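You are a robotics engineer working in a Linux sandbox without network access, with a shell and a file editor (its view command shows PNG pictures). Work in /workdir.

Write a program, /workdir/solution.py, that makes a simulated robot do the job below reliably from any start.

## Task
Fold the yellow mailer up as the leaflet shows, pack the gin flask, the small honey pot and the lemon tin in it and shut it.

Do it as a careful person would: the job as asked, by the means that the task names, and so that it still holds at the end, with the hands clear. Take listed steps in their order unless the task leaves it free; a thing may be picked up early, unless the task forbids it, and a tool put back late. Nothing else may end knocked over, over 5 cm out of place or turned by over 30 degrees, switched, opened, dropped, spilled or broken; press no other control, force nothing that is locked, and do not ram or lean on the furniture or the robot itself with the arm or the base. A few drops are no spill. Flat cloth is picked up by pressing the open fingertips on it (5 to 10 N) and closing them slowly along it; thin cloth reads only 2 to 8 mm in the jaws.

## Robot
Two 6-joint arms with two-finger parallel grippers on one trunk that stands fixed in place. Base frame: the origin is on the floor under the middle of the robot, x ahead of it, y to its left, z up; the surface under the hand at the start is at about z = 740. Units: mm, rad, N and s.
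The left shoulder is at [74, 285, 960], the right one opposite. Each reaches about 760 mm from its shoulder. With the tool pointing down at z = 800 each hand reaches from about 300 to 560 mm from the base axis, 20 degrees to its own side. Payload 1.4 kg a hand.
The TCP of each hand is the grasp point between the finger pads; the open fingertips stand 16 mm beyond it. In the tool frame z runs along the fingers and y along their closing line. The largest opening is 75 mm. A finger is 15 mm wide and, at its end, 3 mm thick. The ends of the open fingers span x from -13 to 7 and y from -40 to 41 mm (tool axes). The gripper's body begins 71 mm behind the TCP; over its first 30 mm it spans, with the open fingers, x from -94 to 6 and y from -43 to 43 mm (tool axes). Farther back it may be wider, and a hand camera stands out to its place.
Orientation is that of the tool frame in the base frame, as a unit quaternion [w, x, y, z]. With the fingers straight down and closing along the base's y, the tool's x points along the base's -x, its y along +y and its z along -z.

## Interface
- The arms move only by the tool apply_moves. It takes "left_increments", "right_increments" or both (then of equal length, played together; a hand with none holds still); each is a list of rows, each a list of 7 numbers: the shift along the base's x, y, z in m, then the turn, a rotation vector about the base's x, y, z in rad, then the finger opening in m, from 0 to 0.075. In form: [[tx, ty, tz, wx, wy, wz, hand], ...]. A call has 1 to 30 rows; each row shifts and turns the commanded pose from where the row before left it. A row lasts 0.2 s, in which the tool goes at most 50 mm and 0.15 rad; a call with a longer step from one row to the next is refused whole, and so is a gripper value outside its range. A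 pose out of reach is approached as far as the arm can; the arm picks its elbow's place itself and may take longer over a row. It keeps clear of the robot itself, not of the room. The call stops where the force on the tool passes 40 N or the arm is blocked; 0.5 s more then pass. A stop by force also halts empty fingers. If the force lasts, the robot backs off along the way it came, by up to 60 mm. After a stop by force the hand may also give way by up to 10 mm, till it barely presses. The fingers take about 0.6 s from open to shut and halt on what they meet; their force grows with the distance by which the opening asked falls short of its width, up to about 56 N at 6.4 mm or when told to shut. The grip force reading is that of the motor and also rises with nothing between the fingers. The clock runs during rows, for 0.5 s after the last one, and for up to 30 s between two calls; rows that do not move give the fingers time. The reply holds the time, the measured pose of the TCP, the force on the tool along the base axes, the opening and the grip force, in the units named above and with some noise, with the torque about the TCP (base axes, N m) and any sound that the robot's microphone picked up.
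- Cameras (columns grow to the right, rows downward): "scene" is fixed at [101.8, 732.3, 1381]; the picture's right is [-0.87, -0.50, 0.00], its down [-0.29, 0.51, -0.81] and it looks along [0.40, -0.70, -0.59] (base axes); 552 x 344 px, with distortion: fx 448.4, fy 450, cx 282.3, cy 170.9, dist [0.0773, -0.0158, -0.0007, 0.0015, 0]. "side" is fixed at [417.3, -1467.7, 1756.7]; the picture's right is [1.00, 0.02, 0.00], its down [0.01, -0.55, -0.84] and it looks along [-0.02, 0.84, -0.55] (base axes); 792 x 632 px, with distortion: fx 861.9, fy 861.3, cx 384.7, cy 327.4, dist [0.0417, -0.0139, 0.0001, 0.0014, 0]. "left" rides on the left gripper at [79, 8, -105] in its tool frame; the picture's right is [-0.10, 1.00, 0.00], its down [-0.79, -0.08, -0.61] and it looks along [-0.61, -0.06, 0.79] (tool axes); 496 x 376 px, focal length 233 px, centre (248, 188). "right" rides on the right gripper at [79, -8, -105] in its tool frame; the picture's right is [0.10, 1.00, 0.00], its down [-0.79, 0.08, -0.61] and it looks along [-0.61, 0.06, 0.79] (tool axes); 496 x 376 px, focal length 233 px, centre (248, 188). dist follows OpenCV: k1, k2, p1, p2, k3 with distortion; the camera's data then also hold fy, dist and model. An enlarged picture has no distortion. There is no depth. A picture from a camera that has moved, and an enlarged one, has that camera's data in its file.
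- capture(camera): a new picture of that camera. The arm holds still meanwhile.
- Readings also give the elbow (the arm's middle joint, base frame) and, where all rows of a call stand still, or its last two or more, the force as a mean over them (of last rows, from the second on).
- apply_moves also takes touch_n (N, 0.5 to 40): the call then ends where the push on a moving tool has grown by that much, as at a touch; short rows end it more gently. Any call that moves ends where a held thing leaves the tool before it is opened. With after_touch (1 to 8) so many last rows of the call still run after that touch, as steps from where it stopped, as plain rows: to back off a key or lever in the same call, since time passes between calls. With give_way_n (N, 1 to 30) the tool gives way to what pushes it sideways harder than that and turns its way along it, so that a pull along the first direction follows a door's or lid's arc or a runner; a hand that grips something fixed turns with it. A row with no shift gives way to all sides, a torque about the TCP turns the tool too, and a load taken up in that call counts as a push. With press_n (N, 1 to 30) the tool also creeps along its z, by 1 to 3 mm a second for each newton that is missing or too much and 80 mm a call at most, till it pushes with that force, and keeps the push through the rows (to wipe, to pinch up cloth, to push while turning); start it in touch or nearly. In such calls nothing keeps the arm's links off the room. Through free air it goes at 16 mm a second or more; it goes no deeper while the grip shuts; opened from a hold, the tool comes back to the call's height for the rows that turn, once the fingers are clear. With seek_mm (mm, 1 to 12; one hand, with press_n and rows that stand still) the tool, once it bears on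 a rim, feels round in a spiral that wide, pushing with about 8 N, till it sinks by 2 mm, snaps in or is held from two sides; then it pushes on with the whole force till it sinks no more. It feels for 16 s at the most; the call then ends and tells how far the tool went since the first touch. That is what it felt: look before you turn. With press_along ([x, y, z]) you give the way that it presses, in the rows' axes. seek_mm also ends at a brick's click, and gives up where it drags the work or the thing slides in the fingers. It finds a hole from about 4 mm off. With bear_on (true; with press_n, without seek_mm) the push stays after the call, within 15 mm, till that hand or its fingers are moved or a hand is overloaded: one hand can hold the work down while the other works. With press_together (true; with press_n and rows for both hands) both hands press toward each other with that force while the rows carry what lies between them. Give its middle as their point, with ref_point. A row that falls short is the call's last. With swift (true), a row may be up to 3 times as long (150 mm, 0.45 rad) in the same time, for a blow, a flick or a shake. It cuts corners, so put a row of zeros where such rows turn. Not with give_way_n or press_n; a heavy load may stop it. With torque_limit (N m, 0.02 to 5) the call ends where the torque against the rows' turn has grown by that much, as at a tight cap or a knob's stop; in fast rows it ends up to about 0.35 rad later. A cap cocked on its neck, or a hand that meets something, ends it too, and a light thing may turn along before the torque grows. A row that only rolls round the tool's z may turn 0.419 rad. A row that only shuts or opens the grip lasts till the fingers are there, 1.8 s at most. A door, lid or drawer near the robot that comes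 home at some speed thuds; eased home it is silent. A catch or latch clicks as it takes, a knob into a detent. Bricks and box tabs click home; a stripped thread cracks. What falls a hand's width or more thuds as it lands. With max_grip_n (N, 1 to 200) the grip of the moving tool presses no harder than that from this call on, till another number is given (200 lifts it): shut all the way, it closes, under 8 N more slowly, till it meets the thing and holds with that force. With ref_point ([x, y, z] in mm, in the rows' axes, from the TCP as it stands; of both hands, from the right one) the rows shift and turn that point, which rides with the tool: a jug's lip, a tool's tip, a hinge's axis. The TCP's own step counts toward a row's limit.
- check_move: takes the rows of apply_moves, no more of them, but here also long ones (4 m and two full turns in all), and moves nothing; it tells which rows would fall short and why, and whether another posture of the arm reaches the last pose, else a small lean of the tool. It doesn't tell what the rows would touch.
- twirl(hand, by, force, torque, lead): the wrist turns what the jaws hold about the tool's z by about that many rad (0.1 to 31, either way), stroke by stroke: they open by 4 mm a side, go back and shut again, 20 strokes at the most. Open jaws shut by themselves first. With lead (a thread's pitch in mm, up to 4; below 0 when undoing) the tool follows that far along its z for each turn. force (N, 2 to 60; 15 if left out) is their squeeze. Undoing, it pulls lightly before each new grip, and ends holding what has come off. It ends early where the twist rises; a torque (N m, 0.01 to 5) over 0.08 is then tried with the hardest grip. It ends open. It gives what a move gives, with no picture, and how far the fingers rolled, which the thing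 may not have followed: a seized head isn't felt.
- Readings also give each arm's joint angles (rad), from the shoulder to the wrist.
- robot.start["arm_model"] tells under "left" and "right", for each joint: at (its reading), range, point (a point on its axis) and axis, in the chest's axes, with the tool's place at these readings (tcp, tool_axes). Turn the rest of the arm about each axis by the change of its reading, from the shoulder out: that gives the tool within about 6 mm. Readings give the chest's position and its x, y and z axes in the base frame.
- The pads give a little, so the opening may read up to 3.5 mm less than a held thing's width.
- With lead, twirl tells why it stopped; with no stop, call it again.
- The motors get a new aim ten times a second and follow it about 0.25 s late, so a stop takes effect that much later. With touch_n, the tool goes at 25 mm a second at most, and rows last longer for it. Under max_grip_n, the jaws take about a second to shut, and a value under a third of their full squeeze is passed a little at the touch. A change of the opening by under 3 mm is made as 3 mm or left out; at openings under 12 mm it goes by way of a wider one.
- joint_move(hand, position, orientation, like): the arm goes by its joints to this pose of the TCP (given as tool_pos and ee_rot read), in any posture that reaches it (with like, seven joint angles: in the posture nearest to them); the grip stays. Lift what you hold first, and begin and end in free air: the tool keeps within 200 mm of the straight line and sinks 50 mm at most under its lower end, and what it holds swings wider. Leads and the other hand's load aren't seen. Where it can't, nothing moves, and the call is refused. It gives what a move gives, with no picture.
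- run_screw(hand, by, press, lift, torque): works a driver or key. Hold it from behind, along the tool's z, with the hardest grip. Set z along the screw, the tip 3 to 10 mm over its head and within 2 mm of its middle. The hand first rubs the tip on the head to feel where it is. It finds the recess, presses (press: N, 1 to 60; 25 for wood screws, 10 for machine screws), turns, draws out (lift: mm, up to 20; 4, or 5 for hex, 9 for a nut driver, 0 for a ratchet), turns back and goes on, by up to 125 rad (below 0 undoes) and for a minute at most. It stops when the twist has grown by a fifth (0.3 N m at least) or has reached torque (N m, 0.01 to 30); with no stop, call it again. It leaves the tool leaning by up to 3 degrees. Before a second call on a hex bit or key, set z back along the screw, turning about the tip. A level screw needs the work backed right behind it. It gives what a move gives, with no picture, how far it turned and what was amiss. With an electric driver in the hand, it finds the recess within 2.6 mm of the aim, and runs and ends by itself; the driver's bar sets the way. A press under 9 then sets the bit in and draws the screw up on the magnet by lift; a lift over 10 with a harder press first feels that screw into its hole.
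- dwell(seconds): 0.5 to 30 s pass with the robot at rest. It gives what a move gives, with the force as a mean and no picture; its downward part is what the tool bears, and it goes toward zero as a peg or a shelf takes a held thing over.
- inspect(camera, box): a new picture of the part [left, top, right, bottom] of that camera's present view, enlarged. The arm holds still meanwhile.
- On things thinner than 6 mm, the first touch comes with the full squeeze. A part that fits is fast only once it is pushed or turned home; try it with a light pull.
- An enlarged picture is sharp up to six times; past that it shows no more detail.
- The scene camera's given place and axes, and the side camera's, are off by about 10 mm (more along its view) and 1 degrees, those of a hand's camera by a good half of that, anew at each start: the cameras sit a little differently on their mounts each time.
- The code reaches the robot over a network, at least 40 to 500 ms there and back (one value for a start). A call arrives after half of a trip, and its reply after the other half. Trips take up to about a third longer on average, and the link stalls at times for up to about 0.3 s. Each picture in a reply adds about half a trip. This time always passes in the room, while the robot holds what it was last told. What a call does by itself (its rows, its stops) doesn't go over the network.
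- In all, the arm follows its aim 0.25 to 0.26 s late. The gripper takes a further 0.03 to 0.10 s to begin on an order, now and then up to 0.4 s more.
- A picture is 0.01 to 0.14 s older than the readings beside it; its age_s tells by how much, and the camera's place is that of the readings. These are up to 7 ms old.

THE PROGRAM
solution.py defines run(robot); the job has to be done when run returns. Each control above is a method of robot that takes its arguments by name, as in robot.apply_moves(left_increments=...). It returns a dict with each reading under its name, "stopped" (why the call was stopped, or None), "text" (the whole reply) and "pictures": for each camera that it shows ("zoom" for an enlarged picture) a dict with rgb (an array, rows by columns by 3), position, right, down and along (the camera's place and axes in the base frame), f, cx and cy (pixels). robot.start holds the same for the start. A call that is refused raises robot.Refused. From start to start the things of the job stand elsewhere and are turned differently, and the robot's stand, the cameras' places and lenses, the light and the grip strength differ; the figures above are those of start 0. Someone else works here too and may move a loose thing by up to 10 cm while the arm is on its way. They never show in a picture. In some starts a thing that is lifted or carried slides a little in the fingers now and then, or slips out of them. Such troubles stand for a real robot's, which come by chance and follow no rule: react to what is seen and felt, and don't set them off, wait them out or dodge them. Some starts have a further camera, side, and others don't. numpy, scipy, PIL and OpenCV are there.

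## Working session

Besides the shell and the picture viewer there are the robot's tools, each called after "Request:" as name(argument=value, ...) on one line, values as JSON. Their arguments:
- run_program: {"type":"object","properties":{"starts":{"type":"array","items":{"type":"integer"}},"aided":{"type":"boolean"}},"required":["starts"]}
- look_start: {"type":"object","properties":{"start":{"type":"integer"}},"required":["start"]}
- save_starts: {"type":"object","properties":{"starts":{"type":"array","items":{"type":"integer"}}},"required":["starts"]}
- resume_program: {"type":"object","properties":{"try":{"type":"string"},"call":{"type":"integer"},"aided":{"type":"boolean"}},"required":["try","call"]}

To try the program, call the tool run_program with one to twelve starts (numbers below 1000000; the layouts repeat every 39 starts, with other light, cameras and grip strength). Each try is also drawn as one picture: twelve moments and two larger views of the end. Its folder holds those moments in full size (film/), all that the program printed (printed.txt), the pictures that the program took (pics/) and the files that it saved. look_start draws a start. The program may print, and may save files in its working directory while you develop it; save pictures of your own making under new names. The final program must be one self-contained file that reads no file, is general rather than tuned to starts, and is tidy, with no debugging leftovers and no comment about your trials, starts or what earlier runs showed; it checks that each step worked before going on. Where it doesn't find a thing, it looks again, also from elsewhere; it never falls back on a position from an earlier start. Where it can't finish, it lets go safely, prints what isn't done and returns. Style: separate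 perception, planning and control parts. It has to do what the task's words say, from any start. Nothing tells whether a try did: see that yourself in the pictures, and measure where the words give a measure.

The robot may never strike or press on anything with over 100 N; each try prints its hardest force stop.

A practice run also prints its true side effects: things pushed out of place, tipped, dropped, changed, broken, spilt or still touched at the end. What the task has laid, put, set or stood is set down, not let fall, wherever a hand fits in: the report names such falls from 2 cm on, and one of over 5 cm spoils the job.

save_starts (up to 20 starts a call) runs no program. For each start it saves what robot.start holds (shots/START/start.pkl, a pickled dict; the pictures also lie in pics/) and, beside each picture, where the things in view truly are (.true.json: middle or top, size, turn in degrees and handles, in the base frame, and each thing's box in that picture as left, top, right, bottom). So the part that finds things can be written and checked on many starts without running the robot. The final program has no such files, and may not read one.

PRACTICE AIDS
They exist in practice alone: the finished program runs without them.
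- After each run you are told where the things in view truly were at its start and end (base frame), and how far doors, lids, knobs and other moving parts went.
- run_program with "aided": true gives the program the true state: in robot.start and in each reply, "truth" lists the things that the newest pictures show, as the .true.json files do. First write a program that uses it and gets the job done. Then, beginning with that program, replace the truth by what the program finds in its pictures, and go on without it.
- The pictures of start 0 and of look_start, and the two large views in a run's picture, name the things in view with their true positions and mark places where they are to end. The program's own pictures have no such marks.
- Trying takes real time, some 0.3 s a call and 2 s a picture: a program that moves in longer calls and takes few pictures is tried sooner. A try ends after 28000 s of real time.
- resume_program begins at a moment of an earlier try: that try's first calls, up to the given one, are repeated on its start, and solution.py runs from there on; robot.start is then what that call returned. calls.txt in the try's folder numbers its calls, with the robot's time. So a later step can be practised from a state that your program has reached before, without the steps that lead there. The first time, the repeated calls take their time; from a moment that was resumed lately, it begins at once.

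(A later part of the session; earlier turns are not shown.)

```bash
cd /workdir && cat src/30_mailer.py && cat src/90_job.py
```

```text
# ======================================================================================
# Models: the mailer and the things that go in it
# ======================================================================================

CARD = 3.0
SPRUNG = 46  # where a wall that was folded square comes to rest by itself
ENDS = {RIGHT: 'R', LEFT: 'L'}
HOOKED = {'outer': 90, 'top': 72, 'inner': 108, 'front ear': 90, 'back ear': 90}  # rolled over the ears, but not clicked home
LOCKED = {'outer': 90, 'top': 81, 'inner': 99, 'front ear': 90, 'back ear': 90}


def mailer_panels():
    """Each panel of the flat blank: parent, point and axis of its crease, and outline.

    The mailer's frame lies in the middle of its base, x toward the right wall, y toward the lid.
    """
    def whole(half):
        return half + [(-x, y) for x, y in half[::-1]]

    ear = [(90, 57.4), (136, 57.4), (139, 60.8), (139, 93), (114.5, 108), (90, 109.3)]
    wing = [(82, 114), (92, 117), (102.5, 125.3), (129.6, 158.3), (129.6, 192.7), (82, 209.6)]
    tuck = [(76.6, 216.7), (76.6, 249), (75, 256.5), (70.7, 263), (64.2, 267.3), (56.6, 268.8)]
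    panels = {
        'base': (None, (0, 0), (1, 0), whole([(93.3, -54), (93.3, 54)])),
        'front': ('base', (0, -54), (-1, 0), whole([(90, -54), (90, -111.2), (10.5, -111.2), (7.4, -103.8), (1, -100.7)])),
        'back': ('base', (0, 54), (1, 0), whole([(90, 54), (90, 112)])),
        'lid': ('back', (0, 112), (1, 0), whole([(82, 112), (82, 216.7)])),
        'tuck': ('lid', (0, 216.7), (1, 0), whole(tuck))}
    for side, end in ENDS.items():
        for name, parent, crease, outline in (
                ('front ear', 'front', 90, [(x, -y) for x, y in ear]),
                ('back ear', 'back', 90, ear),
                ('outer', 'base', 93.3, [(93.3, -55.2), (151.3, -55.2), (151.3, 55.2), (93.3, 55.2)]),
                ('top', 'outer' + end, 151.3, [(151.3, -51.2), (158.2, -51), (158.2, 51), (151.3, 51.2)]),
                ('inner', 'top' + end, 158.2, [(158.2, -51), (213, -48.3), (213, 48.3), (158.2, 51)]),
                ('wing', 'lid', 82, wing)):
            panels[name + end] = (parent, (side * crease, 0), (0, -side), [(side * x, y) for x, y in outline])
    return {name: (parent, vec(*point, 0), vec(*axis, 0), np.array([(x, y, 0.) for x, y in outline]))
            for name, (parent, point, axis, outline) in panels.items()}


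PANELS = mailer_panels()
CREASES = list(PANELS)[1:]
EARS = [name for name in CREASES if 'ear' in name]


def panel_grid(outline):
    """Points spread evenly over a panel."""
    cells = itertools.product(*(np.arange(a + 6, b, 22) for a, b in zip(outline.min(0)[:2], outline.max(0)[:2])))
    return np.array([(*cell, 0) for cell in cells if cv2.pointPolygonTest(outline[:, :2].astype('f4'), cell, False) > 0])


GRIDS = {name: panel_grid(panel[3]) for name, panel in PANELS.items()}


def lineage(name):
    """The panel and all that it hangs on, down to the base."""
    return [] if name == 'base' else [name] + lineage(PANELS[name][0])


def folded(name, angles):
    """Axes and origin, in the mailer's frame, of a panel's flat coordinates at these crease angles."""
    parent, point, axis, _ = PANELS[name]
    if parent is None:
        return np.eye(3), np.zeros(3)
    turn, origin = folded(parent, angles)
    fold = about(axis, angles.get(name, 0))
    return turn @ fold, origin + turn @ (point - fold @ point)


@dataclass
class Mailer:
    """Where the mailer lies, how far each crease is folded, and at which ends the side wall has clicked home."""
    x: float
    y: float
    yaw: float
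    angles: dict = field(default_factory=lambda: dict.fromkeys(CREASES, 0.))
    locked: tuple = ()

    @property
    def centre(self):
        return vec(self.x, self.y, TABLE + CARD / 2)

    @property
    def turn(self):
        return about(Z, self.yaw)

    @property
    def pose(self):
        return vec(self.x, self.y, self.yaw)

    def at(self, x, y, yaw):
        return replace(self, x=x, y=y, yaw=yaw, angles=dict(self.angles))

    def bent(self, angles):
        return replace(self, angles={**self.angles, **angles})

    def hooked(self):
        """The ends at which the side wall stands without having clicked home."""
        return [end for end, mark in ENDS.items() if end not in self.locked and self.angles['outer' + mark] > 80]

    def held(self):
        """The creases that no longer change, and their angles: those that the locked sides hold, and folded wings."""
        held = {name + ENDS[end]: angle for end in self.locked for name, angle in LOCKED.items()}
        if len(self.locked) == 2:
            held.update({'wing' + mark: 92 for mark in ENDS.values() if self.angles['wing' + mark] > 72}, front=89.5, back=89.5)
        return held

    def local(self, points):
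        return (points - self.centre) @ self.turn

    def frames(self):
        """Axes and origin of every panel's flat coordinates in the base frame."""
        frames = {'base': (self.turn, self.centre)}
        for name in CREASES:
            parent, point, axis, _ = PANELS[name]
            turn, origin = frames[parent]
            fold = about(axis, self.angles[name])
            frames[name] = turn @ fold, origin + turn @ (point - fold @ point)
        return frames

    def outlines(self):
        return [PANELS[name][3] @ turn.T + origin for name, (turn, origin) in self.frames().items()]

    def grid(self):
        return np.vstack([GRIDS[name] @ turn.T + origin for name, (turn, origin) in self.frames().items()])

    def rim(self):
        """Points round all panels, for keeping the card clear of other things."""
        return np.vstack([np.vstack([o, (o + np.roll(o, 1, 0)) / 2]) for o in self.outlines()] + [self.grid()])

    def blocks(self):
        blocks = []
        for name, (turn, origin) in self.frames().items():
            low, high = PANELS[name][3].min(0), PANELS[name][3].max(0)
            blocks.append(Block(name, origin + turn @ (low + high) / 2, (high - low + CARD * Z) / 2, turn))
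        return blocks


SIZES = {'flask': vec(108, 54, 23), 'pot': vec(41, 41, 33), 'tin': vec(52, 52, 19)}


@dataclass
class Thing:
    """One of the things to pack, by the middle of its foot; the flask's cap points along its yaw."""
    name: str
    x: float
    y: float
    yaw: float = 0.
    floor: float = TABLE

    @property
    def foot(self):
        return vec(self.x, self.y, self.floor)

    @property
    def size(self):
        return SIZES[self.name]

    def block(self):
        return Block(self.name, self.foot + self.size[2] / 2 * Z, self.size / 2, about(Z, self.yaw))


def wall_blocks(back):
    """The wall behind the counter, and the space before its window in which the sill and the blind's cords hang."""
    return [Block('wall', vec(back + 100, 0, TABLE), vec(100, 1000, 600)),
            Block('wall', vec(back, 0, TABLE + 390), vec(92, 1000, 300))]


def leaflet_block(x, y, yaw, width=420):
    """The leaning leaflet and its prop, by the corner on the counter at the robot's right."""
    turn = about(Z, yaw) @ about(Y, 36)
    half = vec(70, width / 2, 165)
    return Block('leaflet', vec(x, y, TABLE) + turn @ half, half, turn)


# ======================================================================================
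# The job
# ======================================================================================

MOST_STEPS, MOST_SETBACKS, MOST_REPEATS = 70, 10, 14


@dataclass
class Work:
    """A step of the job: the ways to do it, the mailer's best pose for it, and how near to that is near enough."""
    name: str
    ways: list
    pose: tuple
    slack: float = 30.
    makeshifts: object = ()
    things: tuple = ()


def first_ear_ways():
    """Every way to crease an ear, for a blank that lies askew."""
    braces = list(itertools.product((5, 75), (90, 45, 0, 135, -45, 180, -90, -135), (35, 15)))
    for (y, *brace), pitch, flip, wall, side, end in itertools.product(braces, (0, 15, 30), (1, -1), (-1, 1), NAMES, ENDS):
        yield partial(crease_ear, side=side, end=end, flip=flip, wall=wall, pitch=pitch, brace=(*brace, y * wall))


def folding_work(mailer):
    """The next step toward an open tray with both sides locked, or None."""
    angles, locked, square = mailer.angles, mailer.locked, (410, 0, -90)
    if mailer.hooked():
        return Work('press a side home', [partial(press_side, side=mailer.hooked()[0], yaw=yaw) for yaw in (90, 65, 45)], square, 300)
    if locked:
        return Work('lock the second side', [partial(lock_second_side, side=-locked[0])], square) if len(locked) == 1 else None
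    ears = [partial(crease_ear, side=end, end=end, flip=1, wall=wall, pitch=pitch)
            for pitch in (0, 15) for end in ENDS for wall in (-1, 1)
            if angles[f'{WALLS[wall]} ear{ENDS[end]}'] < 72 and abs(angles[WALLS[wall]]) < 12]
    flaps = [partial(crease_flap, side=end, pitch=pitch) for pitch in (0, 15) for end in ENDS
             if sum(angles[name + ENDS[end]] for name in ('outer', 'top', 'inner')) < 10]
    if len(ears) == 8:
        return Work('crease the first ear', ears, square, makeshifts=first_ear_ways())
    if ears or flaps:
        return Work('crease the ears and flaps', ears + flaps, square, 60)
    if angles['front'] < 33:
        return Work('crease the front wall', [partial(crease_front_wall, side=side, strokes=strokes)
                                              for strokes in FRONT_STROKES for side in (LEFT, RIGHT)], square)
    begun = [end for end, mark in ENDS.items() if angles['outer' + mark] > 25]
    return Work('lock the first side', [partial(lock_first_side, side=side, strokes=strokes, grip=grip)
                                        for grip in FRONT_GRIPS for strokes in BACK_STROKES for side in begun or NAMES], square)


def packing_work(rig):
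    """The next step toward having all things in the tray, or None."""
    world = rig.world
    if 'flask' in world.packed and world.packed['flask'][1] < 15:
        return Work('make room before the flask', [partial(make_room, side=side, pitch=pitch)
                                                   for pitch in (10, 20, 0) for side in NAMES], (395, 0, -45), 300)
    for name in world.unpacked():
        rig.require(name in world.things, f'the {name} was not found')
        side, flask = RIGHT if world.things[name].y < 0 else LEFT, name == 'flask'
        grips = handy_grips(rig, side, name, PACKING_PITCHES[name], world.mailer.pose)
        fetch = not grips and plan_parking(rig, name, Rehearsal(rig).swept())
        if fetch:
            return Work(f'fetch the {name}', [fetch], world.mailer.pose, things=SIZES)
        grips = grips or handy_grips(rig, side, name, PACKING_PITCHES[name])
        ways = [partial(pack_flask, side=side, grip=grip) if flask else partial(pack_round, side=side, name=name, grip=grip)
                for grip in grips]
        return Work(f'pack the {name}', ways, (395, 0, -90 - side * (45 if flask else 30)), 150, things=[name])
    return None


def shutting_work(mailer):
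    """The next step toward a shut lid, or None."""
    angles, square = mailer.angles, (402, 0, -90)
    wings = {end: angles['wing' + mark] for end, mark in ENDS.items()}
    if angles['lid'] > 62:
        return Work('press the lid home', [partial(press_lid, side=side) for side in NAMES], square, 300) if angles['lid'] < 87 else None
    grips = [dict(side=side, slant=slant, tilt=tilt) for tilt in (14, 7) for slant in (35, 42) for side in NAMES]
    if angles['lid'] > 25:
        return Work('shut the lid again', [partial(shut_lid_again, **grip) for grip in grips], square, 120)
    if min(wings.values()) < 25:
        return Work('crease the wings', [partial(twist_wings)], square)
    if angles['tuck'] < 22:
        return Work('crease the tuck flap', [partial(twist_tuck, side=side) for side in NAMES], square)
    if min(wings.values()) < 72:
        return Work('fold a wing in', [partial(fold_wing, side=end) for end in ENDS if wings[end] < 72], square)
    return Work('shut the lid', [partial(shut_lid, **grip) for grip in grips], square)


def next_work(rig):
    return folding_work(rig.world.mailer) or packing_work(rig) or shutting_work(rig.world.mailer)


def handles(mailer):
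    """The ways to take hold of the mailer and slide it, the plainest first."""
    sides = [(side, end) for end in ENDS for side in (end, -end)]
    sides.sort(key=lambda pair: -pair[0] * pair[1] * sin(-mailer.yaw))
    if mailer.locked:
        slide = slide_by_front if mailer.angles['lid'] > 14 else slide_by_side
        return [partial(slide, side=side, end=end, pitch=pitch) for pitch in (46, 35, 20) for side, end in sides if end in mailer.locked]
    ears = [(side, end, wall) for wall in sorted(WALLS, key=lambda wall: mailer.angles[WALLS[wall]] > 12)
            for side, end in sides if mailer.angles[f'{WALLS[wall]} ear{ENDS[end]}'] > 72]
    return [partial(slide_by_ear, side=side, end=end, flip=flip, wall=wall * flip, pitch=pitch)
            for flip in (1, -1) for pitch in (10, 30, -10) for side, end, wall in ears]


def signature(way):
    return way.func, *(value for value in way.keywords.values() if isinstance(value, (int, str)))


def first_feasible(rig, ways, **setting):
    """The first way that passes its rehearsal; ways that were tried again and again come last."""
    ways = sorted(filter(None, ways), key=lambda way: rig.tries[signature(way)] // 2)
    return next((way for way in ways if Rehearsal(rig, **setting).passes(way)), None)


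def plan_slide(rig, target):
    """A slide that takes the mailer to the target, or at least a good part of the way."""
    paths = list(itertools.islice(slides(rig.world, target), 4))
    cuts = [poses[:int(np.ceil(share * len(poses)))] for share in (1, 0.7, 0.45, 0.25) for poses in paths]
    return first_feasible(rig, (partial(handle, poses=poses) for poses in cuts for handle in handles(rig.world.mailer)
                                if pose_gap(rig.world.mailer.pose, poses[-1]) > 6))


def plan_move(rig, work, gain=-np.inf, count=60, caution=2, spacing=1.):
    """A slide to one of the best poses at which the work can be done, if that is better by the gain."""
    world, wanted, dead_ends = rig.world, vec(*work.pose), 0
    for target in itertools.islice(poses_near(world, wanted, spacing), count * bool(handles(world.mailer))):
        if dead_ends > 2 or pose_gap(world.mailer.pose, wanted) < pose_gap(target, wanted) + gain:
            break
        if first_feasible(rig, work.ways, pose=target, things=work.things, caution=caution):
            slide = plan_slide(rig, target)
            if slide:
                return slide
            dead_ends += 1
    return None


def plan_work(rig, work):
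    """The work itself if it can be done where the mailer lies, or else a slide to where it can."""
    here = first_feasible(rig, work.ways, things=work.things)
    if here:
        return plan_move(rig, work, work.slack) or here
    searches = (120, 2, 1), (200, 1, 0.5), (600, 0, 0.5)
    moves = (plan_move(rig, work, -np.inf, *search) for search in searches)
    skill = next(filter(None, moves), None) or first_feasible(rig, work.makeshifts)
    rig.require(skill, f'no way was found to {work.name}', Infeasible)
    return skill


def handy_grips(rig, side, name, pitches, pose=None):
    """The grips with which a hand can take a thing where it is; given the mailer's pose, with room to spare."""
    return [grip for grip in grips_of(name, side, pitches)
            if Rehearsal(rig, pose, SIZES).passes(partial(pick, side=side, name=name, yaw=grip[0], pitch=grip[1]))]


def plan_parking(rig, name, swept):
    """A way to set a thing down clear of the swept spheres, where it is easy to take again."""
    world, thing = rig.world, rig.world.things[name]
    for side in sorted(NAMES, key=lambda side: side * thing.y):
        grips = handy_grips(rig, side, name, (10, 0, 25, 40, 50))
        for spot in itertools.islice(parking_places(world, thing, swept, vec(410, 0)), 40 * bool(grips)):
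            for grip, heading in itertools.product(grips[:3], side * vec(15, 50, -20)):
                flask = name == 'flask'
                target = Thing(name, *spot[:2], heading - grip[0] * flask)
                way = partial(park, side=side, name=name, grip=grip, target=target, yaw=grip[0] if flask else heading)
                handy = grasp_of(target, way.keywords['yaw'], 5).after(rig.hands[side].goal)
                if ARMS[side].solve(handy.place, handy.turn)[1] > 0.15 and Rehearsal(rig, things=SIZES).passes(way):
                    return way
    return None


def plan(rig, work):
    """The next skill to run: first of all, whatever stands in the way of the work is set aside."""
    skill = plan_work(rig, work)
    subjects = work.things if skill in work.ways else ()
    rehearsal = Rehearsal(rig, things=subjects)
    rehearsal.passes(skill)
    swept = rehearsal.swept()
    blocking = [name for name, thing in rig.world.things.items() if name not in subjects and room_for(thing, swept) < 8]
    return next(filter(None, (plan_parking(rig, name, swept) for name in blocking)), skill)


def let_go(rig):
    """Put back what is held; open both hands where they are, without pushing, and draw them back."""
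    for side, hand in rig.hands.items():
        with contextlib.suppress(Setback):
            hand.rebase(hand.goal.width)
            rig.move({side: Goal()})
            if hand.load and hand.holds():
                put_back(rig, side)
            elif hand.load:
                rig.world.slipped[hand.load.thing.name] = rig.world.mailer.local(hand.tip(hand.load.foot))[:2]
    for side, hand in rig.hands.items():
        with contextlib.suppress(Setback):
            hand.load = None
            rig.move({side: Goal(width=min(OPEN, hand.width + 14))}, hold=3, max_grip_n=200)
            if hand.goal.place[2] < TABLE + 240:
                rig.move({side: hand.goal.back(50)}, step=12)


def left_undone(world):
    """In words, what is still to do."""
    mailer = world.mailer
    parts = ['folding the mailer up'] * (not mailer or len(mailer.locked) < 2)
    parts += [f'packing the {name}' for name in world.unpacked()]
    return parts + ['shutting the lid'] * bool(parts or shutting_work(mailer))


def run(robot):
    rig, setbacks, surveyed, repeats = Rig(robot), 0, False, collections.Counter()
    for _ in range(MOST_STEPS):
        doing, skill = 'look round', None
        try:
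            (take_stock if surveyed else survey)(rig)
            surveyed, work = True, next_work(rig)
            if work is None or setbacks >= MOST_SETBACKS:
                break
            doing = work.name
            repeats[doing] += 1
            if repeats[doing] > MOST_REPEATS:
                break
            skill = plan(rig, work)
            rig.tries[signature(skill)] += skill in work.ways
            skill(rig)
            rig.caution = 0
        except Setback as setback:
            print(f'Setback while trying to {doing}: {setback}.')
            setbacks += 1
            rig.caution += isinstance(setback, Infeasible)
            if skill and skill not in work.ways:
                rig.tries[signature(skill)] += 1
            let_go(rig)
            if setbacks > MOST_SETBACKS:
                break
    undone = left_undone(rig.world)
    print('Not done: ' + ', '.join(undone) + '.' if undone else 'The mailer is folded, packed and shut.')
```

```bash
cd /workdir && python3 dev/lk.py 145 146 | cut -c1-220 | head -70; cat dev/lk.py | head -40
```

```text
145:159 fL s88.3/87.2 r88.6/86.9 n1+  | sR r89.2/86.8 n1+ 
145:160 fR s88.6/85.5 r89.0/85.2 n1+  | sL r88.4/86.5 n1+ 
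145:162 fL n0 the left hand has no r | fL s88.5/87.9 r88.6/87.8 n1+  | sR r88.9/87.9 n1+ 
145:171 fL s88.0/87.6 r88.2/87.3 n0+  | sR r88.1/87.2 n1+ 
145:181 fR s89.2/87.9 r89.5/87.7 n1+  | sL r89.9/87.9 n2+ 
145:189 fL s88.1/88.9 r88.3/88.7 n1+  | sR r86.8/88.5 n0+ 
145:191 fL s88.7/92.6 s88.8/90.2 r89.1/90.1 n1+  | sR r89.6/89.6 n1+ 
145:193 fR s89.1/85.3 r89.3/85.0 n1+  | sL r89.7/86.5 n1+ 
146:156 fR s88.4/85.0 r88.5/84.9 n1+  | sL r87.4/86.4 n1+ 
146:157 fR s88.5/88.1 r88.6/88.0 n1+  | sL r86.7/87.6 n1+ 
146:158 fR s88.4/86.1 r88.7/85.7 n1+  | sL r88.8/86.4 n1+ 
146:161 fR s88.9/85.7 r89.1/85.5 n1+  | sL r89.4/86.4 n1+ 
146:163 fR n0 a move would meet the  | fR n0 a move would meet the  | fL s88.4/87.6 r88.7/87.3 n1+  | sR r86.5/87.2 n0+ 
146:164 fR s88.2/87.2 r88.4/87.0 n1+  | sL r88.9/87.0 n1+ 
146:165 fR s88.4/85.8 r88.7/85.5 n2+  | sL r89.4/86.4 n1+ 
146:166 fR s88.9/84.4 r89.0/84.2 n1+  | sL r89.5/86.3 n1+ 
146:167 fR s89.5/83.4 r89.7/83.3 n3 a move would meet the  | fR r88.7/85.8 n0 the inner wall did not | fR r88.7/85.1 n0 the inner wall did not | fR s88.9/85.0 r88.9/85.0 n0 the inner wall did not
146:168 fR s88.3/87.7 r88.5/87.5 n4 the tabs did not click | fR s82.0/82.0 n0 the mailer is not as e | fR s82.0/82.0 n0 the mailer is not as e | fR s82.0/82.0 n0 the mailer is not as e | fR s82.0/82.0 n0 the mailer is no
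146:190 fL s48.3/89.3 s48.6/89.5 s48.7/89.6 n0 the walls did not stan | fR s88.3/83.5 r88.7/83.1 n4 the tabs did not click | fR s81.9/81.9 n0 the mailer is not as e | fR s81.8/81.8 n0 the mailer is not as e | fR s81.8/81
146:192 fR s88.2/88.3 r88.4/88.0 n1+  | sL r88.6/88.1 n1+ 
import pickle,glob,re,sys
for d in sorted(sum((glob.glob(f'/workdir/runs/{r}_start*') for r in sys.argv[1:]),[])):
    V=pickle.load(open(d+'/data.pkl','rb'))['views']; L=open(d+'/log.txt').read().split('\n'); out=[]
    cur=None
    for l in L:
        if ' DO ' in l:
            cur=None
            if 'lock_' in l: cur=dict(k=l.split(' DO lock_')[1][0]+re.search(r's=(-?1)',l)[1].replace('-1','L').replace('1','R'),n=0,a='',r='',c=''); out.append(cur)
        elif cur is not None:
            m=re.search(r' v(\d+) look (roll_side|stand_wall)',l)
            if m and (m[2]=='roll_side' or cur['k'][0]=='f'):
                a=V[int(m[1])]['T'][3]
                if m[2]=='roll_side' or a['back']>70: cur['a']+=f" {m[2][0]}{a['front']:.1f}/{a['back']:.1f}"
            if ' squeeze_ ' in l and re.search(r' w1[1-5]\.\d',l.split('lag')[1]) and cur.get('last')!=l.split()[1]: cur['n']+=1; cur['last']=l.split()[1]
            if 'click' in l and 'heard' in l: cur['c']='+'
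            if 'PRINT' in l: cur['r']=l.split(': ')[1][:22]
    print(d[-12:].replace('_start',':'),' | '.join(f"{c['k']}{c['a']} n{c['n']}{c['c']} {c['r']}" for c in out)[:230])
```

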